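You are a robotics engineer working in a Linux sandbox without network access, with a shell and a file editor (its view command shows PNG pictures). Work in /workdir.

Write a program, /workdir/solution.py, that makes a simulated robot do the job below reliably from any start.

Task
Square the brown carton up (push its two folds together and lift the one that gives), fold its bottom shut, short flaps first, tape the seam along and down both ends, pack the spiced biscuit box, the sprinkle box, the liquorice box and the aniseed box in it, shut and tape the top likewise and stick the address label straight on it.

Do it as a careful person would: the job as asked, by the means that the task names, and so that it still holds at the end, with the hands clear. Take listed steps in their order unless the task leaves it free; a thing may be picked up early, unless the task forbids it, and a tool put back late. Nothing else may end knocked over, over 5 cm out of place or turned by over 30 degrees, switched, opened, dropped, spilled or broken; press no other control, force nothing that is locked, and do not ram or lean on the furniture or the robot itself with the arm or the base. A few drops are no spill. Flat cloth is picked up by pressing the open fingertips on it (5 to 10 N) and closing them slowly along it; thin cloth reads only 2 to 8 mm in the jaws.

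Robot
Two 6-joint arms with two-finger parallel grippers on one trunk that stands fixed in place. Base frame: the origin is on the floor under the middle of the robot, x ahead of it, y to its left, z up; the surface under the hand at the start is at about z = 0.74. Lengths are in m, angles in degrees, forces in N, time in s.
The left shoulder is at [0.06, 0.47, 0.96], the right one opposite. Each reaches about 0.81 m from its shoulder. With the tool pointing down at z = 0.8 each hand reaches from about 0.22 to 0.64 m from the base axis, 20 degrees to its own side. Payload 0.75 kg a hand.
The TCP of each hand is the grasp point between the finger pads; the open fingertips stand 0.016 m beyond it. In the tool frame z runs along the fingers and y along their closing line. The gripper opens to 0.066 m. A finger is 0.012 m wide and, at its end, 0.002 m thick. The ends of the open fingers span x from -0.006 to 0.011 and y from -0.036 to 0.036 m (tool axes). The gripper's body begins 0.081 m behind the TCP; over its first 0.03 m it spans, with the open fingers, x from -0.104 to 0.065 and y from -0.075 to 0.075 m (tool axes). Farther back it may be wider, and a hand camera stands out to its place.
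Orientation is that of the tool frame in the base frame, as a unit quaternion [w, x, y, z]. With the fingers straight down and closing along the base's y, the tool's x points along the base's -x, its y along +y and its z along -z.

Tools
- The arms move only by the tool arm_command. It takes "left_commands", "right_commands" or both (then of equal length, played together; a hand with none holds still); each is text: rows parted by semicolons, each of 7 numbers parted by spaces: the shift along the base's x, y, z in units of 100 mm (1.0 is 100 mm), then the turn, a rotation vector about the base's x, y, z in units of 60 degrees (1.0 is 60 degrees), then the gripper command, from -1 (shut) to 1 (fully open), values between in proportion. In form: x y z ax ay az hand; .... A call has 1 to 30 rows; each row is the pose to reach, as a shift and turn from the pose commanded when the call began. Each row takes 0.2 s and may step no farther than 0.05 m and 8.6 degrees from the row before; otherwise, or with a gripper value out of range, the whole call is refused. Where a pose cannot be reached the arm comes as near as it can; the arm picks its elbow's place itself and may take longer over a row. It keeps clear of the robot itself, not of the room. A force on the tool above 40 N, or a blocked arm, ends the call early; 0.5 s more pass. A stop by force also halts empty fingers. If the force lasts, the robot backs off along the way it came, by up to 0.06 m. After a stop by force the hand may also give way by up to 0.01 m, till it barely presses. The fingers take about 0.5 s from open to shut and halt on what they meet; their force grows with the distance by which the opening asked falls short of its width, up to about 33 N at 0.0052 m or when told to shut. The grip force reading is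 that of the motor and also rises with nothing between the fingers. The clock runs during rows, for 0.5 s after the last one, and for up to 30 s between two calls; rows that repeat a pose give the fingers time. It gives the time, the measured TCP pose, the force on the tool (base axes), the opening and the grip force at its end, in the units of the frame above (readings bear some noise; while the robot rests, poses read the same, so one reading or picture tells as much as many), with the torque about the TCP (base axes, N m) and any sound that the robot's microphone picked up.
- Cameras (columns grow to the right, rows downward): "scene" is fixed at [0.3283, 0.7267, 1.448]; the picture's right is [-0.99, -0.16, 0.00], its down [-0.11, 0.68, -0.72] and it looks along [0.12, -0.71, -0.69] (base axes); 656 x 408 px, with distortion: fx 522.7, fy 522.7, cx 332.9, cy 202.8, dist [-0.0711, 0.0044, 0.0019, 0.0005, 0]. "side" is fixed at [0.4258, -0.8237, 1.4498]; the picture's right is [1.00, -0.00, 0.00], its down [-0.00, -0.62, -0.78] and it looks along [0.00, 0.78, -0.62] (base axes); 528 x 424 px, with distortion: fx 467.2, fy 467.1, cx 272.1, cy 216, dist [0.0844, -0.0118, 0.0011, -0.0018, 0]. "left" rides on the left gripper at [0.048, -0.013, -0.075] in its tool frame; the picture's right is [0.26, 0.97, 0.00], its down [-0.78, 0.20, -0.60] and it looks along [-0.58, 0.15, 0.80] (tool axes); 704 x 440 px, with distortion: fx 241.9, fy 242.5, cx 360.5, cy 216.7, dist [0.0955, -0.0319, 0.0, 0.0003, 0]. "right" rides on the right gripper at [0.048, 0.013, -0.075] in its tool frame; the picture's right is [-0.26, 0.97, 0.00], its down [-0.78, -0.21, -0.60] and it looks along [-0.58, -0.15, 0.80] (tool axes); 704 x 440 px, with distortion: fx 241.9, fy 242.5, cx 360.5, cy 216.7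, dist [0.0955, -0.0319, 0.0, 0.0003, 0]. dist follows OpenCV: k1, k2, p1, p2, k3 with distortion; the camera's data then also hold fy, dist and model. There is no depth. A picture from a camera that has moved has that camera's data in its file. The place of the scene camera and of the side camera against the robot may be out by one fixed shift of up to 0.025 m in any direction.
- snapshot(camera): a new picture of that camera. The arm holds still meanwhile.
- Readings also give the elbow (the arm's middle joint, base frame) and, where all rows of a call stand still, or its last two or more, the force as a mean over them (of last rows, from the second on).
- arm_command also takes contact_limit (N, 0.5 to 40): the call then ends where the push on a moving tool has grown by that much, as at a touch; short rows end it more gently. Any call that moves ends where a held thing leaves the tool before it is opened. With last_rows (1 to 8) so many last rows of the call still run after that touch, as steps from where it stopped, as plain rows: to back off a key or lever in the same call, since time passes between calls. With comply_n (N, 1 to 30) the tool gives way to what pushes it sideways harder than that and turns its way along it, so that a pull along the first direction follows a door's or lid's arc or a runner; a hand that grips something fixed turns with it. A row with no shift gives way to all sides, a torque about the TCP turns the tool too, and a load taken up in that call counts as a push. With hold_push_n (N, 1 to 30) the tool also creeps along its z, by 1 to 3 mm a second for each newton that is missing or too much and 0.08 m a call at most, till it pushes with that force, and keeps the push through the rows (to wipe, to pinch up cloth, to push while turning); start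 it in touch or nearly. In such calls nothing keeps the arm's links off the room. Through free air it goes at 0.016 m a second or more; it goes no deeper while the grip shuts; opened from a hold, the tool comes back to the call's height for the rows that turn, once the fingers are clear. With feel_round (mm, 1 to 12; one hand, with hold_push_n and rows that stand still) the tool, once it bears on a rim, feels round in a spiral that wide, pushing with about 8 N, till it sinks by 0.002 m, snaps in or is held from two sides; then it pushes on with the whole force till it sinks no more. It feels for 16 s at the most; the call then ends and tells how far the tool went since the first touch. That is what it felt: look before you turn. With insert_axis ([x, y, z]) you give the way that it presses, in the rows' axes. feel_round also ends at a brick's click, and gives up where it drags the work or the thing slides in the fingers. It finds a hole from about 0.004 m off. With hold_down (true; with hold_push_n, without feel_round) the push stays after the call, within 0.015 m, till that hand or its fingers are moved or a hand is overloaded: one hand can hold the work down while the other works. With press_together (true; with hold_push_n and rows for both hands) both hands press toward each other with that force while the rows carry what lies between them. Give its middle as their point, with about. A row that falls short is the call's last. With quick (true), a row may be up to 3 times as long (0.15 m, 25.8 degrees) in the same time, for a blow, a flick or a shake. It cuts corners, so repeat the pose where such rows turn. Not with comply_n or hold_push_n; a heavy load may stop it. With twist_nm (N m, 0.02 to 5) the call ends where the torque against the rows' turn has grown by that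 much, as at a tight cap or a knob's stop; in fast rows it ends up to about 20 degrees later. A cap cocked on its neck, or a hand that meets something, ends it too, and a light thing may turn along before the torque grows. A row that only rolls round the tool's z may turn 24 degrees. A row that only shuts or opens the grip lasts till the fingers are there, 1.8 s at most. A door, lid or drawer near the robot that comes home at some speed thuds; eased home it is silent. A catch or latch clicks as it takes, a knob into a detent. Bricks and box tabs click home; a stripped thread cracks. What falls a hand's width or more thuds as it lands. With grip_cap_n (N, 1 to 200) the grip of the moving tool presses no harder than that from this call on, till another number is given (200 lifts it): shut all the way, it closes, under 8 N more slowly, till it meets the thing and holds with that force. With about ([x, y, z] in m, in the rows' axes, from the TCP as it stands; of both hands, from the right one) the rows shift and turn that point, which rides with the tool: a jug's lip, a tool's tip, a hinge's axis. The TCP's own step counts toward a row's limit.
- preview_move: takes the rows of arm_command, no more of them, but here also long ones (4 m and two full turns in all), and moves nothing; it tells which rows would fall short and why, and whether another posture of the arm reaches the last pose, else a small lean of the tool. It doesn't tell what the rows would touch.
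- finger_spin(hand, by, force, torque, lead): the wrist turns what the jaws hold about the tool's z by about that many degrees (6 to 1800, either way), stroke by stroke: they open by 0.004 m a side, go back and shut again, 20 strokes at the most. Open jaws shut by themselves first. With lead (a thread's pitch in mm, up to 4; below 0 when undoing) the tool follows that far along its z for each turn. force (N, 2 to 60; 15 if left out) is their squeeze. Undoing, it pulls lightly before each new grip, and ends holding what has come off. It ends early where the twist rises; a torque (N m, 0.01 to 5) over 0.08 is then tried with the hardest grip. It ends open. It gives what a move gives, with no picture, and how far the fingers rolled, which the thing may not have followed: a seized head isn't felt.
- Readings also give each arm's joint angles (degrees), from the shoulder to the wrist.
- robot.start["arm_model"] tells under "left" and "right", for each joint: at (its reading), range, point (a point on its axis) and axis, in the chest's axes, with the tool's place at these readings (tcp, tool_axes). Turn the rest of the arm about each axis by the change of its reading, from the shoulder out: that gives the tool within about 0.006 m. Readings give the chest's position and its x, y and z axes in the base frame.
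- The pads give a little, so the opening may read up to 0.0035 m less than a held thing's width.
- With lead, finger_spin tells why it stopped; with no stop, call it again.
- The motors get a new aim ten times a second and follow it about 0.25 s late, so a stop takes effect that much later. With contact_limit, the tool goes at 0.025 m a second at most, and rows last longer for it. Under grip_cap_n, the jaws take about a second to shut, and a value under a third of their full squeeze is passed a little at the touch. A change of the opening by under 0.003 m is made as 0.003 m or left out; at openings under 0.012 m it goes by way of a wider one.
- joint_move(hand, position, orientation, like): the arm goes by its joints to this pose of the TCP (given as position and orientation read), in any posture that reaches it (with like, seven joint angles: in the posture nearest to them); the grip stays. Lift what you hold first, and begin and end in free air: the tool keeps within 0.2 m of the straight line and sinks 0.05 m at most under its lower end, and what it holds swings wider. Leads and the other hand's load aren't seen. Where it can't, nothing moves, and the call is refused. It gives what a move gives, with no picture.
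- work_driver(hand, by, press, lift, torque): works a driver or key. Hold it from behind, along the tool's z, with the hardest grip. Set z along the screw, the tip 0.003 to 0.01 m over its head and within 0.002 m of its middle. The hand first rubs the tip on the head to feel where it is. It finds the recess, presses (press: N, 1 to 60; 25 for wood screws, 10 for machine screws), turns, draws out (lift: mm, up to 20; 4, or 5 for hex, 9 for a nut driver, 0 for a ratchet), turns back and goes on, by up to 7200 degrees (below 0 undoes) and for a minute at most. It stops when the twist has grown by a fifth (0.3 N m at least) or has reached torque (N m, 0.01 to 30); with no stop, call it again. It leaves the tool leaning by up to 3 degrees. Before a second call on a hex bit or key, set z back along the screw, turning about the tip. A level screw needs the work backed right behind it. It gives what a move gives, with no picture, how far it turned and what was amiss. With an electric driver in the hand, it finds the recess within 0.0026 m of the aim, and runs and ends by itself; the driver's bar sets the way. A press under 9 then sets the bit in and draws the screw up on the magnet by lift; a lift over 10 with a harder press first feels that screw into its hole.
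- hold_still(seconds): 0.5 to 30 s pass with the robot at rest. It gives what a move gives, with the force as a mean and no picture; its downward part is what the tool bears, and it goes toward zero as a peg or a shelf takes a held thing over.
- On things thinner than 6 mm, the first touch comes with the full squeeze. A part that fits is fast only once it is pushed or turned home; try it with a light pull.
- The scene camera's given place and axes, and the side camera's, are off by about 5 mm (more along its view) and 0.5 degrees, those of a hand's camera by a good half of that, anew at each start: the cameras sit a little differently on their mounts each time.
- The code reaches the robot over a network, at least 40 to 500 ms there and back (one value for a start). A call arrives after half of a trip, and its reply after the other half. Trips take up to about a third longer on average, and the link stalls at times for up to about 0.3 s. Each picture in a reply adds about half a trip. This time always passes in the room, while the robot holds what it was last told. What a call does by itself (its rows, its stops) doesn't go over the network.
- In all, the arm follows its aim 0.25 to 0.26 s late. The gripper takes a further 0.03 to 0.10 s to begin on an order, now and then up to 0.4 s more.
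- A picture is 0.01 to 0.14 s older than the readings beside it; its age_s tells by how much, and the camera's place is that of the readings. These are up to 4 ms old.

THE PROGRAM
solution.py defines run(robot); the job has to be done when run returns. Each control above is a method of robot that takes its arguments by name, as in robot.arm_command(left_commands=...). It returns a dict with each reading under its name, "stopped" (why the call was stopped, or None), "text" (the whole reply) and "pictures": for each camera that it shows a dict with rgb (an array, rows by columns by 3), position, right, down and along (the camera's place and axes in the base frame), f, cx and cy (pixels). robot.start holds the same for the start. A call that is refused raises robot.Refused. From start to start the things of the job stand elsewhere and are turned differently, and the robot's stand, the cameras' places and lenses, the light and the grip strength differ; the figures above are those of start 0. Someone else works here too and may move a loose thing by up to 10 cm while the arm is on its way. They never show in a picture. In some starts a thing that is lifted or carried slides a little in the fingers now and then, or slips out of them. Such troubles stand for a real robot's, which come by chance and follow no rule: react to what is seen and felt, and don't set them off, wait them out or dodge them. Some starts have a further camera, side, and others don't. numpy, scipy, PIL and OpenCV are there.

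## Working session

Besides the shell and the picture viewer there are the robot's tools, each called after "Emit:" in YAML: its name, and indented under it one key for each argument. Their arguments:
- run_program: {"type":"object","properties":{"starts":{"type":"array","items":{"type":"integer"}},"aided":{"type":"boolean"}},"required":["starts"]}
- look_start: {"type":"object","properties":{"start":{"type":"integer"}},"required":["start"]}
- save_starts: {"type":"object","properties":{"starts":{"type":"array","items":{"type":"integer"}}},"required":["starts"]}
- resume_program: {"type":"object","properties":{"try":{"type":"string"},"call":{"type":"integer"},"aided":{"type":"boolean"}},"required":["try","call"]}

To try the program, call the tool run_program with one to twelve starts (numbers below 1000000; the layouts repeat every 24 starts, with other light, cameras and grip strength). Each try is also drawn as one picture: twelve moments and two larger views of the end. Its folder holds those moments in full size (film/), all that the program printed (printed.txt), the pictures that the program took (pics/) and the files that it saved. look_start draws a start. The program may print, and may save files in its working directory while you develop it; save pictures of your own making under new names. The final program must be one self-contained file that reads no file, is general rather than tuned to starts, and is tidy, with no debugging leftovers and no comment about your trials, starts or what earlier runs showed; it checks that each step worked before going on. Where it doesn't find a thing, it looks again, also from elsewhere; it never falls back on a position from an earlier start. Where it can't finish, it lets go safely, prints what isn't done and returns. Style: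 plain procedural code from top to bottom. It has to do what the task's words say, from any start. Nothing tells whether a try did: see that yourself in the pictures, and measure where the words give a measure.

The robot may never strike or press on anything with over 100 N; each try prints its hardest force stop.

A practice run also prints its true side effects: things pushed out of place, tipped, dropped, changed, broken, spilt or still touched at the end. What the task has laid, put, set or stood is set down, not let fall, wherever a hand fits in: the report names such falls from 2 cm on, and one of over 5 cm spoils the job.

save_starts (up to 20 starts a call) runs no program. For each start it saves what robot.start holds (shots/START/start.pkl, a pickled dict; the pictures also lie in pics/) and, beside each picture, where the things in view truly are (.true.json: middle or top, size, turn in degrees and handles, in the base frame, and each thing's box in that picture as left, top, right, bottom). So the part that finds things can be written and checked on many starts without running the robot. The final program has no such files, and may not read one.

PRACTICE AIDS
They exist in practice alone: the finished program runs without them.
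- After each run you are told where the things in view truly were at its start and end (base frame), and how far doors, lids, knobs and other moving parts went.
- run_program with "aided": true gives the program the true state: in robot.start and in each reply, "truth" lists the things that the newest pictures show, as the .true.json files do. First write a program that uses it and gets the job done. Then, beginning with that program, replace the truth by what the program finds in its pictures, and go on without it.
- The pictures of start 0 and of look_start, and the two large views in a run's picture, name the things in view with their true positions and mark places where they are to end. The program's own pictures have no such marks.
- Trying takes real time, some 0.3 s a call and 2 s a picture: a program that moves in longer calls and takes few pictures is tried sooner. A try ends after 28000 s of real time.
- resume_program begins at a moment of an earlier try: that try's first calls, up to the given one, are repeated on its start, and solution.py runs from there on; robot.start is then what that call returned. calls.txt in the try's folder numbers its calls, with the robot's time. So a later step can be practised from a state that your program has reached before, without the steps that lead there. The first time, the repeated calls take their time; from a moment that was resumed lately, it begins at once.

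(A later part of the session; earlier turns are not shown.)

```bash
cd /workdir && ls && ls src && wc -l src/* && cat build.py && cat src/kin.py
```

```text
build.py
cal1.py
cal2.py
cal3.py
cal4.py
cal5.py
dev.py
fitfr.py
mont.py
pics
runs
sh.py
shots
solution.py
src
start0
stiff.py
t.py
v
cam.py
dbg.py
e1.py
e2.py
e3.py
e4.py
kin.py
mot.py
see.py
sq.py
start.py
x0.py
xlib.py
   37 src/cam.py
   59 src/dbg.py
   39 src/e1.py
   31 src/e2.py
   14 src/e3.py
    8 src/e4.py
  126 src/kin.py
  194 src/mot.py
  194 src/see.py
   66 src/sq.py
   24 src/start.py
   46 src/x0.py
   28 src/xlib.py
  866 total
import sys,glob,os
# usage: build.py part1 part2 ... [@run:mark]
parts=[a for a in sys.argv[1:] if not a.startswith('@')]
res=[a[1:] for a in sys.argv[1:] if a.startswith('@')]
s=''.join(open('/workdir/src/%s.py'%p).read() for p in parts)
if 'dbg' in parts:
    b=None
    if res:
        r,m=res[0].split(':')
        d=glob.glob('/workdir/runs/%03d_*'%int(r))[0]
        b=open(glob.glob(d+'/**/mark_%s.pkl'%m,recursive=True)[0],'rb').read()
        import pickle; print('resume',os.path.basename(d),pickle.loads(b)['n'])
    s+='\nRESUME = %r\n'%b
open('/workdir/solution.py','w').write(s)
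compile(s,'solution.py','exec')
import numpy as np
import cv2
from scipy.ndimage import gaussian_filter1d
from scipy.optimize import least_squares
from scipy.spatial.transform import Rotation as Rot

UP = np.array([0.0, 0.0, 1.0])
TABLE = 0.74
SHOULDER = {'left': np.array([0.06, 0.47, 0.96]), 'right': np.array([0.06, -0.47, 0.96])}
MIRROR = {'left': -1.0, 'right': 1.0}
JOINT_LO = np.array([-175.0, -104.0, 2.0, -175.0, -105.0, -175.0])
JOINT_HI = np.array([175.0, 70.0, 178.0, 175.0, 126.0, 175.0])


def unit(v):
    v = np.asarray(v, float)
    return v / np.linalg.norm(v)


def rot(axis, deg):
    return cv2.Rodrigues(unit(axis) * np.radians(deg))[0]


def rotvec(M):
    return np.degrees(Rot.from_matrix(M).as_rotvec())


def from_quat(q):
    return Rot.from_quat([q[1], q[2], q[3], q[0]]).as_matrix()


def to_quat(M):
    return np.roll(Rot.from_matrix(M).as_quat(), 1)


def frame(z, x=None, y=None):
    z = unit(z)
    if x is None:
        x = np.cross(y, z)
    x = unit(np.asarray(x, float) - z * np.dot(x, z))
    return np.column_stack([x, np.cross(z, x), z])


def pose(p, M=None):
    T = np.eye(4)
    T[:3, 3] = p
    if M is not None:
        T[:3, :3] = M
    return T


def shifted(T, d):
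    return pose(T[:3, 3] + np.asarray(d, float), T[:3, :3])


def inv(T):
    return pose(-T[:3, :3].T @ T[:3, 3], T[:3, :3].T)


def at(T, p):
    return np.asarray(p, float) @ T[:3, :3].T + T[:3, 3]


def between(A, B, s):
    turn = cv2.Rodrigues(np.radians(rotvec(B[:3, :3] @ A[:3, :3].T)) * s)[0]
    return pose(A[:3, 3] + s * (B[:3, 3] - A[:3, 3]), turn @ A[:3, :3])


def rx(a):
    c, s = np.cos(a), np.sin(a)
    return np.array([[1, 0, 0], [0, c, -s], [0, s, c]])


def ry(a):
    c, s = np.cos(a), np.sin(a)
    return np.array([[c, 0, s], [0, 1, 0], [-s, 0, c]])


def rz(a):
    c, s = np.cos(a), np.sin(a)
    return np.array([[c, -s, 0], [s, c, 0], [0, 0, 1]])


TOOL_IN_FLANGE = np.array([[0, 0, 1.0], [0, 1, 0], [-1, 0, 0]])
UPPER_ARM = np.array([0.05955, 0, 0.3])
FOREARM, HAND = 0.3, 0.2


def fk(h, q, chain=False):
    m = MIRROR[h]
    a = np.radians(q)
    R2 = rz(m * a[0]) @ ry(a[1])
    elbow = SHOULDER[h] + R2 @ UPPER_ARM
    R3 = R2 @ ry(a[2] - np.pi / 2)
    wrist = elbow + R3[:, 0] * FOREARM
    R6 = R3 @ rx(m * a[3]) @ ry(a[4]) @ rx(m * a[5])
    T = pose(wrist + R6[:, 0] * HAND, R6 @ TOOL_IN_FLANGE)
    return (T, elbow, wrist) if chain else T


def ik(h, T):
    """Joint solutions (elbow up, facing forward), the usual wrist posture first."""
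    m = MIRROR[h]
    w = T[:3, 3] - T[:3, 2] * HAND - SHOULDER[h]
    d, r, l1 = np.linalg.norm(w), np.hypot(w[0], w[1]), np.linalg.norm(UPPER_ARM)
    if not 0.1 < d < l1 + FOREARM - 0.002:
        return []
    yaw = np.arctan2(w[1], w[0])
    rise = np.arctan2(w[2], r) + np.arccos((l1 * l1 + d * d - FOREARM ** 2) / (2 * l1 * d))
    q2 = np.arctan2(UPPER_ARM[2], UPPER_ARM[0]) - rise
    pitch = -np.arctan2(w[2] - l1 * np.sin(rise), r - l1 * np.cos(rise))
    W = (rz(yaw) @ ry(pitch)).T @ T[:3, :3] @ TOOL_IN_FLANGE.T
    out = []
    for s in (1, -1):
        q5 = s * np.arccos(np.clip(W[0, 0], -1, 1))
        q4 = np.arctan2(s * W[1, 0], -s * W[2, 0])
        q6 = np.arctan2(s * W[0, 1], s * W[0, 2])
        q = np.degrees([m * yaw, q2, pitch - q2 + np.pi / 2, m * q4, q5, m * q6])
        if np.all(q > JOINT_LO) and np.all(q < JOINT_HI):
            out.append(q)
    return out


def small_pose(x):
    """A pose from a shift in mm and a rotation vector in degrees."""
    return pose(np.asarray(x[:3]) / 1000, cv2.Rodrigues(np.radians(x[3:6]))[0])
```

```bash
cd /workdir && cat src/cam.py src/mot.py
```

```text
def make_view(pic):
    """A picture with its lens and its place (camera to base)."""
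    K = np.array([[pic['f'], 0, pic['cx']], [0, pic.get('fy', pic['f']), pic['cy']], [0, 0, 1.0]])
    u, _, vt = np.linalg.svd(np.column_stack([pic['right'], pic['down'], pic['along']]))
    dist = np.zeros(5) if pic.get('dist') is None else np.array(pic['dist'], float)
    return {'rgb': np.ascontiguousarray(pic['rgb']), 'K': K, 'dist': dist, 'T': pose(pic['position'], u @ vt)}


def project(view, P, T=None):
    """Pixels of base points; NaN for points behind or far beside the camera."""
    c = at(inv(view['T'] if T is None else T), P)
    z = np.where(c[..., 2] > 0.01, c[..., 2], np.nan)
    x, y = c[..., 0] / z, c[..., 1] / z
    r2 = x * x + y * y
    r2 = np.where(r2 < 3.0, r2, np.nan)
    k1, k2, p1, p2, k3 = view['dist']
    g = 1 + r2 * (k1 + r2 * (k2 + r2 * k3))
    K = view['K']
    return np.stack([K[0, 0] * (x * g + 2 * p1 * x * y + p2 * (r2 + 2 * x * x)) + K[0, 2],
                     K[1, 1] * (y * g + p1 * (r2 + 2 * y * y) + 2 * p2 * x * y) + K[1, 2]], -1)


def rays(view, uv):
    n = cv2.undistortPoints(np.asarray(uv, float).reshape(-1, 1, 2), view['K'], view['dist']).reshape(-1, 2)
    return np.column_stack([n, np.ones(len(n))]) @ view['T'][:3, :3].T


def on_level(view, uv, z):
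    d, o = rays(view, uv), view['T'][:3, 3]
    return o + d * ((z - o[2]) / d[:, 2])[:, None]


def sample(img, uv):
    m = np.nan_to_num(uv, nan=-9.0).astype(np.float32)
    return cv2.remap(img, m[..., 0], m[..., 1], cv2.INTER_LINEAR, borderValue=0)


HANDS = ('left', 'right')
OPEN, SHUT = 0.066, 0.0
STICKING = np.array([0.24, 0.42, 0.38, 0.15, 0.11, 0.28])
SAG = np.array([0.0, 2.2, 1.5, 2.5, 1.65, 0.0])
S = {}


def call(name, **args):
    """One call to the robot; its readings are kept."""
    reply = getattr(S['robot'], name)(**args)
    if 'left_position' in reply:
        S['read'] = reply
    return reply


def read_pose(h):
    return pose(S['read'][h + '_position'], from_quat(S['read'][h + '_orientation']))


def read_joints(h):
    return np.delete(np.array(S['read'][h + '_joint angles']), 2)


def correction(h, q, offset):
    """From where the motors say a hand is to where it is. An offset holds six joint angles and the base's shift."""
    return shifted(fk(h, q + offset[:6]), offset[6:] / 1000) @ inv(fk(h, q))


def tool(h):
    return correction(h, read_joints(h), S['offset'][h]) @ read_pose(h)


def force(h):
    return np.array(S['read'][h + '_ft_force'])


def opening(h):
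    return S['read'][h + '_grip_width']


def levers(h, q):
    """How far the TCP rises per radian of each joint."""
    z = fk(h, q)[2, 3]
    return np.array([fk(h, q + d)[2, 3] - z for d in np.eye(6) * 0.1]) / np.radians(0.1)


def postures(h, T):
    return ik(h, shifted(T, -S['offset'][h][6:] / 1000))


def reached(h, q):
    return shifted(fk(h, q), S['offset'][h][6:] / 1000)


def nearest_joints(h, T, near):
    return min(postures(h, T), key=lambda q: np.abs(q - near).sum(), default=None)


def aim_here(h):
    S['aim'][h], S['q'][h] = tool(h), read_joints(h) + S['offset'][h][:6]


def begin(robot):
    S.clear()
    S.update(robot=robot, read=robot.start, aim={}, sent={}, grip={}, q={}, lead={}, offset={}, mount={})
    for h in HANDS:
        q = read_joints(h)
        S['offset'][h], S['grip'][h], S['lead'][h] = np.zeros(9), OPEN, np.zeros(6)
        S['sent'][h] = fk(h, q + SAG * levers(h, q))
        aim_here(h)
    S['mount'] = {camera: np.zeros(6) for camera in robot.start['pictures']}


def with_allowance(h, T):
    """The pose to command so that the soft, sticky joints come to rest at T."""
    q = nearest_joints(h, T, S['q'][h])
    if q is None:
        return inv(correction(h, S['q'][h] - S['offset'][h][:6], S['offset'][h])) @ T
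    S['lead'][h] = np.clip(S['lead'][h] + 2 * (q - S['q'][h]), -STICKING, STICKING)
    S['q'][h] = q
    return fk(h, q - S['offset'][h][:6] + S['lead'][h] + SAG * levers(h, q))


def play(rows, **options):
    """Sends rows of (pose, opening) per hand. False if the motion was cut short."""
    count = len(next(iter(rows.values())))
    for first in range(0, count, 30):
        texts, sent = {}, {}
        for h, own in rows.items():
            A = B = S['sent'][h]
            lines = []
            for T, w in own[first:first + 30]:
                T = with_allowance(h, T)
                size = max(np.linalg.norm((T - B)[:3, 3]) / 0.0495, np.linalg.norm(rotvec(T[:3, :3] @ B[:3, :3].T)) / 8.5)
                B = between(B, T, 1 / max(size, 1.0))
                row = (*(10 * (B - A)[:3, 3]), *(rotvec(B[:3, :3] @ A[:3, :3].T) / 60), np.clip(w / 0.033 - 1, -1, 1))
                lines.append(' '.join('%.4f' % v for v in row))
            texts[h + '_commands'], sent[h] = ';'.join(lines), B
        reply = call('arm_command', **texts, **options)
        cut = bool(reply['stopped']) or 'out of reach' in reply['text']
        for h, own in rows.items():
            S['aim'][h], S['grip'][h] = own[first:first + 30][-1]
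            S['sent'][h] = sent[h]
            if cut:
                S['sent'][h] = read_pose(h)
                aim_here(h)
        if cut:
            return False
    return True


def go(*stations, step=0.04, turn=7.5, rest=0, **options):
    """Moves through stations: dicts of hand -> pose and hand_grip -> opening."""
    used = [h for h in HANDS if any(h in s or h + '_grip' in s for s in stations)]
    now = {h: (S['aim'][h], S['grip'][h]) for h in used}
    rows = {h: [] for h in used}
    for s in stations:
        goal = {h: (s.get(h, now[h][0]), s.get(h + '_grip', now[h][1])) for h in used}
        n = s.get('rows', 1)
        for h in used:
            A, B = now[h][0], goal[h][0]
            n = max(n, np.linalg.norm(B[:3, 3] - A[:3, 3]) / s.get('step', step),
                    np.linalg.norm(rotvec(B[:3, :3] @ A[:3, :3].T)) / s.get('turn', turn))
        n = int(np.ceil(n - 1e-6))
        for h in used:
            rows[h] += [(between(now[h][0], goal[h][0], k / n), goal[h][1]) for k in range(1, n + 1)]
        now = goal
    for h in used:
        rows[h] += [now[h]] * rest
    return play(rows, **options)


def posture(h, T):
    """The usual joint angles for a pose, or None."""
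    return next((q for q in postures(h, T) if abs(q[3]) < 115), None)


def swing(goals, floor=0.0, **options):
    """Moves hands to poses along their joints, with the TCP kept above a floor on the way."""
    ends = {h: (S['q'][h].copy(), posture(h, T)) for h, T in goals.items()}
    n = 2
    for h, (a, b) in ends.items():
        way = [fk(h, a + (b - a) * s) for s in np.linspace(0, 1, 9)]
        for A, B in zip(way, way[1:]):
            n = max(n, 8 * np.linalg.norm((B - A)[:3, 3]) / 0.04, 8 * np.linalg.norm(rotvec(B[:3, :3] @ A[:3, :3].T)) / 7.5)
    stations = []
    for s in np.linspace(0, 1, int(np.ceil(n)) + 1)[1:]:
        station = {h: reached(h, a + (b - a) * s) for h, (a, b) in ends.items()}
        for h, T in station.items():
            T[2, 3] = max(T[2, 3], min(floor, (1 - s) * S['aim'][h][2, 3] + s * goals[h][2, 3]))
        stations.append(station)
    return go(*stations, step=0.05, turn=8.5, **options)


def settle(goals, tolerance=0.0015, tries=2):
    """Makes up for the sag and friction of the joints, in free air."""
    for _ in range(tries):
        if max(np.linalg.norm((T - tool(h))[:3, 3]) for h, T in goals.items()) < tolerance:
            return
        for h in goals:
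            shift, turn = (tool(h) - S['aim'][h])[:3, 3], tool(h)[:3, :3] @ S['aim'][h][:3, :3].T
            if np.linalg.norm(shift) > 0.008 or np.linalg.norm(rotvec(turn)) > 2.5:
                S['sent'][h] = pose(S['sent'][h][:3, 3] + shift, turn @ S['sent'][h][:3, :3])
                aim_here(h)
        go(steer(goals, gain=0.9, limit=0.05), rest=1)


def camera_pose(view, offset, mount):
    T = view['read'] @ small_pose(mount)
    return T if offset is None else correction(view['camera'], view['q'], offset) @ T


def look(camera):
    view = make_view(call('snapshot', camera=camera)['pictures'][camera])
    view.update(camera=camera, read=view['T'])
    if camera in HANDS:
        view.update(q=read_joints(camera), opening=opening(camera), tool=read_pose(camera))
    view['T'] = camera_pose(view, S['offset'].get(camera), S['mount'][camera])
    return view


def steer(goals, free=None, gain=0.7, limit=0.004):
    """One step that moves each hand's aim by what it is off its goal; a free direction is left as it is."""
    station = {}
    for h, T in goals.items():
        miss = T[:3, 3] - tool(h)[:3, 3]
        if free is not None:
            miss -= free * (miss @ free)
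        turn = np.clip(rotvec(T[:3, :3] @ tool(h)[:3, :3].T) * gain, -700 * limit, 700 * limit)
        A = S['aim'][h]
        station[h] = pose(A[:3, 3] + np.clip(gain * miss, -limit, limit), cv2.Rodrigues(np.radians(turn))[0] @ A[:3, :3])
    return station
```

```bash
cd /workdir && cat src/see.py src/start.py
```

```text
LONG, SHORT, DEEP, CARD = 0.24, 0.17, 0.101, 0.0035
FINGER = np.array([(x, y, z) for z, xs, ys in ((0.018, (-0.008, 0.011), (-0.002, 0.005)),
                                                (-0.035, (-0.011, 0.028), (-0.002, 0.026)),
                                                (-0.062, (-0.014, 0.034), (-0.002, 0.036)))
                   for x in xs for y in ys])
LENS = {h: pose([0.048, 0.013 * m, -0.075], frame([-0.577, -0.1535 * m, 0.802], x=[-0.257 * m, 0.966, 0]))
        for h, m in MIRROR.items()}


def clear_of_fingers(view):
    """1 where a picture isn't covered by the fingers of its own hand."""
    mask = np.ones(view['rgb'].shape[:2], np.uint8)
    if view['camera'] in HANDS:
        for side in (1, -1):
            c = at(inv(LENS[view['camera']]), (FINGER + [0, view['opening'] / 2, 0]) * [1, side, 1])
            uv = c[:, :2] / np.maximum(c[:, 2:], 0.004) * 1.04 * view['K'][0, 0] + view['K'][:2, 2]
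            cv2.fillConvexPoly(mask, cv2.convexHull(uv.astype(np.int32)), 0)
    return cv2.erode(mask, np.ones((11, 11), np.uint8))


def colours(view):
    """Redness, yellowness and brightness of each pixel."""
    if 'colours' not in view:
        f = cv2.GaussianBlur(view['rgb'].astype(np.float32), (0, 0), 0.8) + 4
        view['colours'] = np.log(f[..., 0] / f[..., 1]), np.log(f[..., 1] / f[..., 2]), f.max(2)
        view['clear'] = clear_of_fingers(view).astype(np.float32)
    return view['colours']


def ramp(v, a, b):
    return np.clip((v - a) / (b - a), 0, 1)


def card_colour(view):
    red, yellow, bright = colours(view)
    return (ramp(red, 0.0, 0.1) * ramp(red, 0.55, 0.45) * ramp(yellow, 0.1, 0.18) * ramp(yellow, 0.68, 0.55)
            * ramp(bright, 30, 50))


def table_colour(view):
    red, yellow, bright = colours(view)
    return ramp(red, 0.03, -0.04) * ramp(yellow, -0.1, -0.03) * ramp(bright, 20, 35)


def warmth(view):
    f = view['rgb'].astype(np.float32)
    return cv2.GaussianBlur(2 * f[..., 0] - f[..., 1] - f[..., 2], (0, 0), 0.6) / 100


def edge_samples(a, b, inward, spacing=0.006):
    """Points along an edge, each with a second point along it and a third inside its face."""
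    a, b = np.array(a, float), np.array(b, float)
    P = a + (b - a) * np.linspace(0.07, 0.93, max(3, int(np.linalg.norm(b - a) / spacing)))[:, None]
    return np.stack([P, P + 0.002 * unit(b - a), P + 0.002 * unit(inward)], 1)


def find_edges(view, field, samples, reach, least=0.04):
    """Searches across each edge sample for the steepest rise of a field toward its inside."""
    p, along, inside = np.moveaxis(project(view, samples), 1, 0)
    n = (along - p)[:, ::-1] * [-1, 1]
    n *= (np.sign(((inside - p) * n).sum(1)) / (np.linalg.norm(n, axis=1) + 1e-9))[:, None]
    s = np.arange(-reach - 3, reach + 3.01, 0.5)
    uv = p[:, None] + n[:, None] * s[:, None]
    seen = cv2.erode((sample(view['clear'], uv) > 0.99).astype(np.uint8), np.ones((1, 11), np.uint8), borderValue=0)
    rise = gaussian_filter1d(sample(field, uv), 1.5 if reach < 10 else 3, axis=1, order=1) * seen
    k = np.clip((rise * (1 - 0.4 * np.abs(s) / reach)).argmax(1), 1, len(s) - 2)
    i = np.arange(len(k))
    a, b, c = rise[i, k - 1], rise[i, k], rise[i, k + 1]
    good = np.flatnonzero((b > least) & (a > 0) & (c > 0))
    at_s = s[k] + np.clip(0.25 * (a - c) / np.minimum(a - 2 * b + c, -1e-6), -0.25, 0.25)
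    return good, (p + n * at_s[:, None])[good], n[good]


def edge_misses(view, P, found, T=None):
    good, uv, n = found
    return np.nan_to_num(((project(view, P[good], T) - uv) * n).sum(1), nan=50.0)


def level_pose(x, y, yaw, z=TABLE):
    return pose([x, y, z], rz(np.radians(yaw)))


def flat_outline():
    """The upper outline of the flat carton, about the middle of its lower long wall."""
    low, high, a, d, c = 2 * CARD, 0.0132, LONG / 2, LONG / 2 - SHORT, -LONG / 2 - SHORT
    edges = [edge_samples([-0.05, a + 0.0005, low], [0.05, a + 0.0005, low], [0, -1, 0]),
             edge_samples([-0.05, c - 0.0005, high], [0.05, c - 0.0005, high], [0, 1, 0])]
    for s in (1, -1):
        edges += [edge_samples([s * 0.134, a - 0.003, low], [s * 0.134, d + 0.003, high], [-s, 0, 0]),
                  edge_samples([s * 0.1372, d - 0.003, high], [s * 0.1372, c + 0.003, high], [-s, 0, 0]),
                  edge_samples([s * 0.055, a - 0.003, low], [s * 0.133, a - 0.003, low], [0, -1, 0]),
                  edge_samples([s * 0.055, c + 0.003, high], [s * 0.137, c + 0.003, high], [0, 1, 0])]
    return np.concatenate(edges)


def calibrate(views, place, doubt=(60, 60, 20)):
    """Fits joint offsets, camera mounts and the flat carton's place to pictures of its outline."""
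    cameras = sorted({v['camera'] for v in views})
    outline = flat_outline()
    spread = list(doubt) + [1.2, 0.8, 0.8, 2.5, 2.5, 5, 7, 7, 0.7] * 2
    for camera in cameras:
        spread += [3.5, 3.5, 5, 0.3, 0.3, 0.3] if camera in HANDS else [15, 15, 15, 0.6, 0.6, 0.6]
    spread = np.array(spread)

    def unpack(x):
        x = x * spread
        C = level_pose(place[0] + x[0] / 1000, place[1] + x[1] / 1000, place[2] + x[2])
        return C, dict(zip(HANDS, x[3:21].reshape(2, 9))), dict(zip(cameras, x[21:].reshape(-1, 6)))

    def misses(x):
        C, offset, mount = unpack(x)
        P = at(C, outline[:, 0])
        return [edge_misses(v, P, f, camera_pose(v, offset.get(v['camera']), mount[v['camera']]))
                for v, f in zip(views, found)]

    x = np.zeros(len(spread))
    for reach in (50, 35, 20, 10, 5, 3):
        C, offset, mount = unpack(x)
        found = []
        for v in views:
            v['T'] = camera_pose(v, offset.get(v['camera']), mount[v['camera']])
            coarse = card_colour(v) * (1 - table_colour(v))
            found.append(find_edges(v, coarse if reach > 8 else warmth(v), at(C, outline), reach))
        for _ in range(3):
            r = np.concatenate(misses(x))
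            J = np.array([np.concatenate(misses(x + d)) - r for d in np.eye(len(x)) * 0.01]).T / 0.01
            scale = max(reach / 5, 0.5)
            w = 1 / (1 + (r / scale) ** 2) / (4 * scale) ** 2
            x = x - np.linalg.solve(J.T @ (J * w[:, None]) + np.eye(len(x)), J.T @ (w * r) + x)
    agree = [int((np.abs(r) < 1).sum()) for r in misses(x)]
    return (*unpack(x), agree)


CELL = 0.004
MAP_X, MAP_Y = np.meshgrid(np.arange(0.1, 0.9, CELL), np.arange(-0.76, 0.72, CELL))


def from_above(view, field, z):
    """A field of a picture laid out on a level over the table; 0 where it isn't seen."""
    colours(view)
    return sample(field * view['clear'], project(view, np.stack([MAP_X, MAP_Y, np.full(MAP_X.shape, z)], -1)))


def best_place(score, shape, reach, yaws):
    """Where a shape (a function of x and y) fits a map best: (fit, x, y, yaw)."""
    n = int(reach / CELL)
    X, Y = np.meshgrid(np.arange(-n, n + 1) * CELL, np.arange(-n, n + 1) * CELL)
    best = (-9.0,)
    for yaw in yaws:
        c, s = np.cos(np.radians(yaw)), np.sin(np.radians(yaw))
        kernel = shape(c * X + s * Y, c * Y - s * X).astype(np.float32)
        fit = cv2.filter2D(score, -1, kernel / np.abs(kernel).sum(), borderType=cv2.BORDER_CONSTANT)
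        k = fit.argmax()
        best = max(best, (fit.flat[k], MAP_X.flat[k], MAP_Y.flat[k], yaw))
    return best


def rectangle(length, width, rim):
    def shape(x, y):
        outside = np.maximum(np.abs(x) - length / 2, np.abs(y) - width / 2)
        return (outside < 0) - 1.0 * ((outside >= 0) & (outside < rim))
    return shape


def find_flat_carton(views):
    score = sum(from_above(v, card_colour(v) - table_colour(v), TABLE + 0.01) for v in views)
    fit, x, y, yaw = best_place(np.clip(score, -1, 1), rectangle(0.272, LONG + SHORT, 0.04), 0.31, range(-45, 46, 3))
    return (*at(level_pose(x, y, yaw), [0, SHORT / 2, 0])[:2], yaw) if fit > 0.4 else None


DOWN = frame(-UP, x=[-1, 0, 0])


def survey_poses(h, target, count):
    """Poses on a hand's own side whose camera sees the target, as unlike in their joints as may be."""
    found = []
    for x in (0.28, 0.38, 0.47):
        for out in (0.17, 0.26):
            for z in (0.93, 1.04):
                place = np.array([x, target[1] - MIRROR[h] * out, z])
                for roll in range(0, 360, 30):
                    for dip in (0, 20):
                        sight = frame(target - place - [0, 0, 0.05], x=rz(np.radians(roll))[:, 0]) @ rx(np.radians(-dip))
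                        T = pose(place, sight @ LENS[h][:3, :3].T)
                        q = posture(h, T)
                        if q is not None and 15 < q[4] < 112 and abs(q[3]) < 80 and abs(q[5]) < 120 and T[2, 2] < -0.35:
                            found.append((q, T))
    Q = np.array([q for q, _ in found]) * [1.5, 1, 1, 1, 1, 0.6]
    chosen = [int(np.abs(Q - Q.mean(0)).sum(1).argmin())]
    while len(chosen) < count:
        chosen.append(int(np.linalg.norm(Q[:, None] - Q[chosen], axis=2).min(1).argmax()))
    return [found[k][1] for k in sorted(chosen, key=lambda k: -Q[k, 5])]


REST = {h: pose([0.33, -0.3 * m, 1.03], frame([0, 0.15 * m, -1], x=[-0.3, -m, 0])) for h, m in MIRROR.items()}


def survey():
    """Finds the flat carton and calibrates arms and cameras on it."""
    swing(REST, floor=0.95, rest=1)
    views = [look(camera) for camera in S['mount']]
    place = find_flat_carton(views)
    middle = at(level_pose(*place), [0, -SHORT / 2, 0])
    for left, right in zip(*[survey_poses(h, middle, 7) for h in HANDS]):
        swing({'left': left, 'right': right}, floor=0.92, rest=1)
        views += [look(h) for h in HANDS]
    if TR:
        c = TR['brown carton']
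        C, S['offset'], S['mount'], agree = calibrate(views, (*c['centre'][:2], c['yaw'] + 90), (0.4, 0.4, 0.3))
    else:
        C, S['offset'], S['mount'], agree = calibrate(views, place)
    print(np.round(place, 3), agree, {h: o.round(1) for h, o in S['offset'].items()})
    for h in HANDS:
        aim_here(h)
    swing(REST, floor=0.92)
    S['C'] = C
```

```bash
cd /workdir && cat src/sq.py src/dbg.py src/e1.py src/e3.py src/e4.py; cat dev.py sh.py
```

```text
CORNER = {'left': np.array([-0.003, 0, 0.016]), 'right': np.array([0.008, 0, 0.016])}


def pusher(h, y, z, lean):
    """A hand leaning outward with a corner of its fingertips at (y, z) of the lying carton."""
    a = np.radians(lean)
    M = frame([0, MIRROR[h] * np.sin(a), -np.cos(a)], x=[0, 1, 0])
    return pose(np.array([0, y, z]) - M @ CORNER[h], M)


def on_arc(C, angle, squeeze=0.003, down=0.0):
    """Both hands on the two folds while the short walls stand at an angle."""
    t = np.radians(angle)
    left, right = np.interp(angle, [25, 60, 100], [15, 32, 53]), np.interp(angle, [25, 55, 100, 135, 150], [20, 5, -30, -32, -22])
    face, past = np.radians(13 - right), 0.012
    y = -LONG / 2 - SHORT * np.cos(t) - 0.003 * np.sin(t) - past * np.sin(face) + squeeze
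    z = 0.005 + SHORT * np.sin(t) - past * np.cos(face) - down
    return {'left': C @ pusher('left', LONG / 2 + CARD * np.sin(t) - squeeze, 0.011 * np.sin(np.radians(left)), left),
            'right': C @ pusher('right', y, z, right)}


def push_folds(C, height):
    """Pushes the folds together and lifts the upper one. True once the carton has opened."""
    across = C[:3, 1]
    start = {'left': C @ pusher('left', LONG / 2 + 0.008, 0.006, 15), 'right': C @ pusher('right', -LONG / 2 - SHORT - 0.012, height, 20)}
    swing({h: shifted(T, 0.1 * UP) for h, T in start.items()}, floor=0.9, rest=1)
    settle({h: shifted(T, 0.1 * UP) for h, T in start.items()}, 0.006)
    go({h: shifted(T, 0.02 * UP) for h, T in start.items()}, dict(start, left_grip=0.05, right_grip=0.05, step=0.006), rest=1)
    settle(start, 0.001, 3)
    lift, drag, flat, before = 0.0, [], None, None
    for _ in range(60):
        tips = {h: at(inv(C), at(tool(h), CORNER[h])) for h in HANDS}
        span, push = np.linalg.norm((tips['left'] - tips['right'])[1:]), -force('right') @ across
        if span > LONG + SHORT + 0.004:
            drag = drag[-1:] + [np.clip(push, 0, 8)]
        push -= np.mean(drag or [3])
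        if span < LONG + SHORT - 0.008 and lift < 0.04:
            return False
        if flat is None and push > 4 and span < LONG + SHORT + 0.004 and before - span < 0.0007:
            flat = span
        before = span
        if flat and lift > 0.05 and span < flat - 0.005:
            return True
        if flat and (push > 8 or lift < 0.02) and lift < 0.07:
            lift += 0.005 if lift < 0.02 else 0.008
        station = steer({'left': C @ pusher('left', 0, 0, 15), 'right': C @ pusher('right', 0, height + lift, 20)},
                        free=across, limit=0.008 if flat else 0.002)
        station['left'][2, 3] = S['aim']['left'][2, 3] + np.clip((force('left')[2] - 7) / 2500, -0.0015, 0.0015)
        station['left'][:3, 3] -= across * np.clip(tips['left'][1] - LONG / 2, 0, 0.003) * (force('left') @ across < 22)
        station['right'][:3, 3] += across * np.clip(((13 if lift < 0.07 else 19) - push) / 2000, -0.001, 0.002 + lift / 30)
        if not go(station, rest=1):
            return False
        show('%.0f %.1f %.0f' % (lift * 1000, span * 1000, push), 1)
    return False


def pinch(B, back, tilt, gap):
    """Both hands with open fingertips on the end walls of the carton B; their backs face a direction in it."""
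    goals = {}
    for h in HANDS:
        inward = MIRROR[h] * B[:3, 1]
        M = frame(inward, x=-B[:3, :3] @ back) @ ry(np.radians(tilt))
        goals[h] = pose(B[:3, 3] - inward * (LONG / 2 + CARD + gap) - M @ [0.0025, 0, 0.016 + 0.0055 * abs(np.sin(np.radians(tilt)))], M)
    return goals


# ---- development only ----
import pickle, os, sys
np.set_printoptions(precision=4, suppress=True, linewidth=200)
TR = {}
_call = call
NCALL = [0]
def call(name, **args):
    r = _call(name, **args)
    NCALL[0] += 1
    if name in ('arm_command','joint_move'):
        if r['stopped']: print('  STOP', NCALL[0], r['stopped'])
        for l in r['text'].split('\n'):
            if not any(l.startswith(k) for k in ('stop','time','left_','right_','chest','left joints','right joints')): print('  TEXT', NCALL[0], l[:200])
    for t in r.get('truth', []) or []:
        TR[t['name']] = dict(t, t=NCALL[0])
    return r
def dbegin(robot):
    begin(robot)
    for t in robot.start.get('truth', []) or []:
        TR[t['name']] = dict(t, t=0)
    if RESUME is not None:
        st = pickle.loads(RESUME)
        S.update(st['S']); NCALL[0] = st['n']
        for k, v in st['TR'].items(): TR.setdefault(k, v)
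def mark(name):
    pickle.dump({'S': {k: v for k, v in S.items() if k not in ('robot', 'read')}, 'n': NCALL[0], 'TR': TR}, open('mark_%s.pkl' % name, 'wb'))
    print('MARK', name, NCALL[0], 't=%.0f' % S['read']['time'])
def ang(n):
    t = TR.get('brown carton ' + n)
    return '?' if t is None else ('%.1f' % t['now'] if t['now'] < 9 else '%.0f' % t['now']) + ('' if t['t'] == NCALL[0] else '~')
def cs():
    c = TR['brown carton']
    return 'C%s y%.0f t%.0f%s wall L%s R%s | bot L%s R%s F%s B%s | top L%s R%s F%s B%s' % (c['centre'], c['yaw'], c['tilt'], '' if c['t'] == NCALL[0] else '~', ang('left wall'), ang('right wall'), *[ang(s + ' ' + e + ' flap') for e in ('bottom', 'top') for s in ('left', 'right', 'front', 'back')])
def hs(h):
    T = tool(h); A = S['aim'][h]
    return '%s p%s e%s r%s F%s w%.1f' % (h[0], np.round(T[:3, 3], 3), np.round((T - A)[:3, 3] * 1000).astype(int), np.round(rotvec(T[:3, :3] @ A[:3, :3].T), 1), np.round(force(h)).astype(int), opening(h) * 1000)
def wait(s): return call('hold_still', seconds=s)

LOG=[]
_play=play
def play(rows,**o):
    ok=_play(rows,**o)
    if ok:
        for h in rows: LOG.append((h,S['q'][h]-S['offset'][h][:6],S['lead'][h].copy(),read_joints(h),force(h),S['read']['time'],S['sent'][h].copy(),np.array(S['read'][h+'_ft_torque']),read_pose(h)))
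    return ok
def dump(): pickle.dump(LOG,open('log.pkl','wb'))
HIST=[]
def show(n,quiet=0):
    C=S['C'];c=TR['brown carton']
    s=' '.join([str(n),*['%s %s F%s'%(h[0],(at(inv(C),at(tool(h),CORNER[h]))*1000).round().astype(int),force(h).round().astype(int)) for h in HANDS],'w',ang('left wall'),str(c['tilt']),str(c['centre']),str(c['yaw'])])
    HIST.append(s)
    if not quiet: print(s)
    else: open('hist.txt','w').write('\n'.join(HIST))
def body():
    """true pose of the tube's middle from the walls' and flaps' centres"""
    g=lambda n:np.array(TR['brown carton '+n]['centre']) if 'brown carton '+n in TR else None
    return g

def Z(h,a): return [0,MIRROR[h]*np.sin(np.radians(a)),-np.cos(np.radians(a))]
def stance(h,kind,a,up):
    out=np.array([0,-MIRROR[h],0.]);r=np.radians(a)
    if kind=='-x': return frame(Z(h,a),x=out),np.array([-0.003,0,0.016]),0.011*np.sin(r)+up,0.05
    if kind=='+x': return frame(Z(h,a),x=-out),np.array([0.008,0,0.016]),0.011*np.sin(r)+up,0.05
    return frame(Z(h,a),x=[-1,0,0]),np.array([0.0025,0,0.016]),0.001*np.sin(r)+up,0.0
def run(robot):
    dbegin(robot)
    y0={'left':0.12,'right':-0.29};sg={'left':-1,'right':1}
    last=None;home=S['C'][1,3]
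    RA=('-x',15,0.001);RB=('-x',0,0.004);RC=('+x',20,0.005);RD=('+x',20,0.0035);RE=('+x',20,0.0065);LA=('-x',15,0);LB=('+x',18,0);LC=('+x',26,0)
    for L,R in ((LA,RA),(LA,RB),(LB,RA),(LB,RB),(LC,RA),(LC,RB),(LC,RC),(LC,RD),(LC,RE),(LB,RC),(LB,RD),(LB,RE),(LA,RC),(LA,RD)):
        c=TR['brown carton'];C=level_pose(*c['centre'][:2],c['yaw']+90);Y=C[:3,1]
        st={'left':stance('left',*L),'right':stance('right',*R)}
        def tp(h,y,z):
            M,tip,z0,w=st[h];return C@pose(np.array([0,y,z+z0])-M@tip,M)
        if last is None or last!=(L[0],R[0]):
            if last: go({h:shifted(S['aim'][h],[0,0,0.15]) for h in HANDS})
            swing({h:tp(h,y0[h]-sg[h]*0.012,0.15) for h in HANDS},floor=0.88)
        last=(L[0],R[0])
        g={'left':tp('left',0.128,0.003),'right':tp('right',-0.298,0.002)}
        go({h:shifted(T,[0,0,0.02]) for h,T in g.items()},dict(g,left_grip=st['left'][3],right_grip=st['right'][3],step=0.006));settle(g,0.001,3)
        def show(n): return '%s %s %s w%s t%s y%.3f'%(n,*['%s %s F%s'%(h[0],(at(inv(C),at(tool(h),st[h][1]))*1000).round().astype(int),force(h).round().astype(int)) for h in HANDS],ang('left wall'),TR['brown carton']['tilt'],TR['brown carton']['centre'][1])
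        lift=0;out=[];f=0;zc=None
        for k in range(40):
            zr=at(inv(C),at(tool('right'),st['right'][1]))[2]
            if f>4 and zc is None: zc=zr
            if zc: lift=min(0.018,lift+0.004)
            s=steer({'left':tp('left',0.12,-0.0005),'right':tp('right',-0.29,lift)},free=Y,limit=0.004)
            fz=force('left')[2]
            s['left'][2,3]=S['aim']['left'][2,3]+(0.0015 if fz>10 else -0.0015 if fz<5 else 0)
            yl=at(inv(C),at(tool('left'),st['left'][1]))[1]
            adv=0 if zc and zr<zc+0.012 and f>6 else 0.0015
            ok=go({'left':shifted(s['left'],-Y*np.clip(yl-0.12,0,0.003)),'right':shifted(s['right'],Y*adv)},rest=1);out.append(show(k))
            f=-force('right')@Y
            if TR['brown carton left wall']['now']>4 or not ok or f>24 or max(np.linalg.norm(force(h)) for h in HANDS)>30: break
        print(L[:2],R,'zc %.1f f %.0f'%((zc or 0)*1000,f),out[-1][3:-7],TR['brown carton back wall']['centre'][2])
        go({'left':tp('left',0.13,0.004),'right':tp('right',-0.3,0.004)},step=0.006,rest=2)
def run(robot):
    dbegin(robot)
    C=S['C'];h='right'
    for name,p,w,M in (('card',[0,-0.2,0.0135],0.0,DOWN),('card open',[0,-0.2,0.0135],0.04,DOWN),('card lean',[0,-0.2,0.016],0.04,frame([0,0.5,-0.866],x=[0,1,0]))):
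        T=C@pose(np.array(p)-M[:,2]*0.016,M)
        swing({h:shifted(T,0.08*UP)},floor=0.85);go({h:shifted(T,0.005*UP),h+'_grip':w},rest=1)
        for k in range(12):
            go({h:shifted(S['aim'][h],-0.002*UP)})
            if force(h)[2]>15: break
        print(name,force(h))
        A=S['aim'][h]
        for d in (0.02,0.04,0.06,0.03,0,-0.02):
            go({h:shifted(A,[0,-d,0])},step=0.005);print(' ',d,force(h),tool(h)[:3,3].round(3),TR['brown carton']['centre'])
        go({h:shifted(T,0.08*UP)})
_c2=call
def call(name,**a):
    r=_c2(name,**a)
    if NCALL[0] in (55,56,57): print(NCALL[0],r['text'][:330],[k for k in r if not k.startswith(('left','right'))])
    return r
def run(robot):
    dbegin(robot)
    push_folds(S['C'])
import sys,json,glob,pickle,os,re
import numpy as np, cv2
exec(open('/workdir/src/kin.py').read()+open('/workdir/src/cam.py').read())
from mont import mont
np.set_printoptions(precision=4,suppress=True,linewidth=200)
def loadview(f):
    p=json.load(open(f[:-4]+'.json')); p['rgb']=cv2.imread(f)[:,:,::-1]
    return make_view(p)
def ortho(v,T,xr,yr,res,z=0):
    xs=np.arange(xr[0],xr[1],res);ys=np.arange(yr[1],yr[0],-res)
    X,Y=np.meshgrid(xs,ys);P=at(T,np.stack([X,Y,0*X+z],-1))
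    return sample(v['rgb'],project(v,P))
def grid(im,xr,yr,res,step=0.02):
    im=im.copy()
    for x in np.arange(np.ceil(xr[0]/step)*step,xr[1],step):
        u=int(round((x-xr[0])/res)); im[::4,min(u,im.shape[1]-1)]=(255,255,255); cv2.putText(im,'%d'%round(x*1000),(u+2,im.shape[0]-4),0,0.4,(255,255,0),1)
    for y in np.arange(np.ceil(yr[0]/step)*step,yr[1],step):
        u=int(round((yr[1]-y)/res)); im[min(u,im.shape[0]-1),::4]=(255,255,255); cv2.putText(im,'%d'%round(y*1000),(2,u-2),0,0.4,(255,255,0),1)
    return im
def gam(im,g=0.6): return (255*(im/255.)**g).astype('uint8')
def truth(s):
    th={}
    for k in (s%24,s%24+24):
        for f in glob.glob(f'/workdir/shots/{k}/pics/*.true.json'):
            for t in json.load(open(f))['things']: th.setdefault(t['name'],t)
    return th
def startviews(s):
    d=pickle.load(open(f'/workdir/shots/{s}/start.pkl','rb'))
    return {c:make_view(p) for c,p in d['pictures'].items()}
def scatter(series,out,cols=3,size=(380,260)):
    ims=[]
    for name,x,y in series:
        im=np.full((size[1],size[0],3),255,np.uint8);x=np.array(x,float);y=np.array(y,float)
        x0,x1,y0,y1=x.min(),x.max()+1e-9,y.min(),y.max()+1e-9
        f=lambda a,b:(int(20+(a-x0)/(x1-x0)*(size[0]-40)),int(size[1]-20-(b-y0)/(y1-y0)*(size[1]-45)))
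        cv2.line(im,f(x0,0),f(x1,0),(200,200,200));cv2.line(im,f(0,y0),f(0,y1),(200,200,200))
        for a,b in zip(x,y): cv2.circle(im,f(a,b),2,(200,0,0),-1)
        cv2.putText(im,'x %.3g..%.3g  y %.3g..%.3g'%(x0,x1,y0,y1),(4,size[1]-4),0,0.4,(0,0,0),1)
        ims.append(im)
    mont(ims,out,cols,1.0,[s[0] for s in series])
def flat_lines(C):
    L=[]
    def rect(x0,x1,y0,y1,z0,z1):
        P=[[x0,y0,z0],[x1,y0,z0],[x1,y1,z1],[x0,y1,z1]]
        for i in range(4): L.append(at(C,np.linspace(P[i],P[(i+1)%4],30)))
    rect(-0.0505,0.0505,0.12,-0.05,0.007,0.013);rect(-0.0505,0.0505,-0.05,-0.29,0.0135,0.0135)
    for s in (1,-1):
        rect(s*0.0505,s*0.134,0.117,-0.047,0.007,0.013);rect(s*0.0505,s*0.138,-0.053,-0.287,0.0135,0.0135)
    return L
def draw(v,L,col=(255,0,0),im=None,T=None,sc=1):
    im=cv2.resize(v['rgb'],None,fx=sc,fy=sc,interpolation=cv2.INTER_CUBIC) if im is None else im
    for l in L:
        p=(project(v,l,T)+0.5)*sc-0.5
        for a,b in zip(p[:-1],p[1:]):
            if np.isfinite(a).all() and np.isfinite(b).all() and np.abs([a,b]).max()<5000: cv2.line(im,tuple(np.round(a*16).astype(int)),tuple(np.round(b*16).astype(int)),col,1,cv2.LINE_AA,4)
    return im
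# usage: sh.py run cols scale [index list or camera filter]
from dev import *
d=sorted(glob.glob('runs/%03d_*'%int(sys.argv[1].split(':')[0])))
if ':' in sys.argv[1]: d=[x for x in d if x.endswith('start'+sys.argv[1].split(':')[1])]
d=d[0]
fs=[f for f in sorted(glob.glob(d+'/pics/*.png')) if '/000_' not in f]
sel=sys.argv[4:]
if sel and sel[0]=='film': fs=sorted(glob.glob(d+'/film/*.png'));sel=sel[1:]
if sel and sel[0]=='own': fs=sorted(glob.glob(d+'/*.png')+glob.glob(d+'/*.jpg'));fs=[f for f in fs if 'film' not in f];sel=sel[1:]
if sel and not sel[0].lstrip('-').replace(':','').replace('-','').isdigit(): fs=[f for f in fs if sel[0] in os.path.basename(f)];sel=sel[1:]
if sel:
    o=[]
    for s in sel:
        if ':' in s: o+=fs[slice(*[int(x) if x else None for x in s.split(':')])]
        else: o.append(fs[int(s)])
    fs=o
print(len(fs))
mont([gam(cv2.imread(f),0.75) for f in fs],'v/a.png',int(sys.argv[2]),float(sys.argv[3]),[os.path.basename(f) for f in fs])
```

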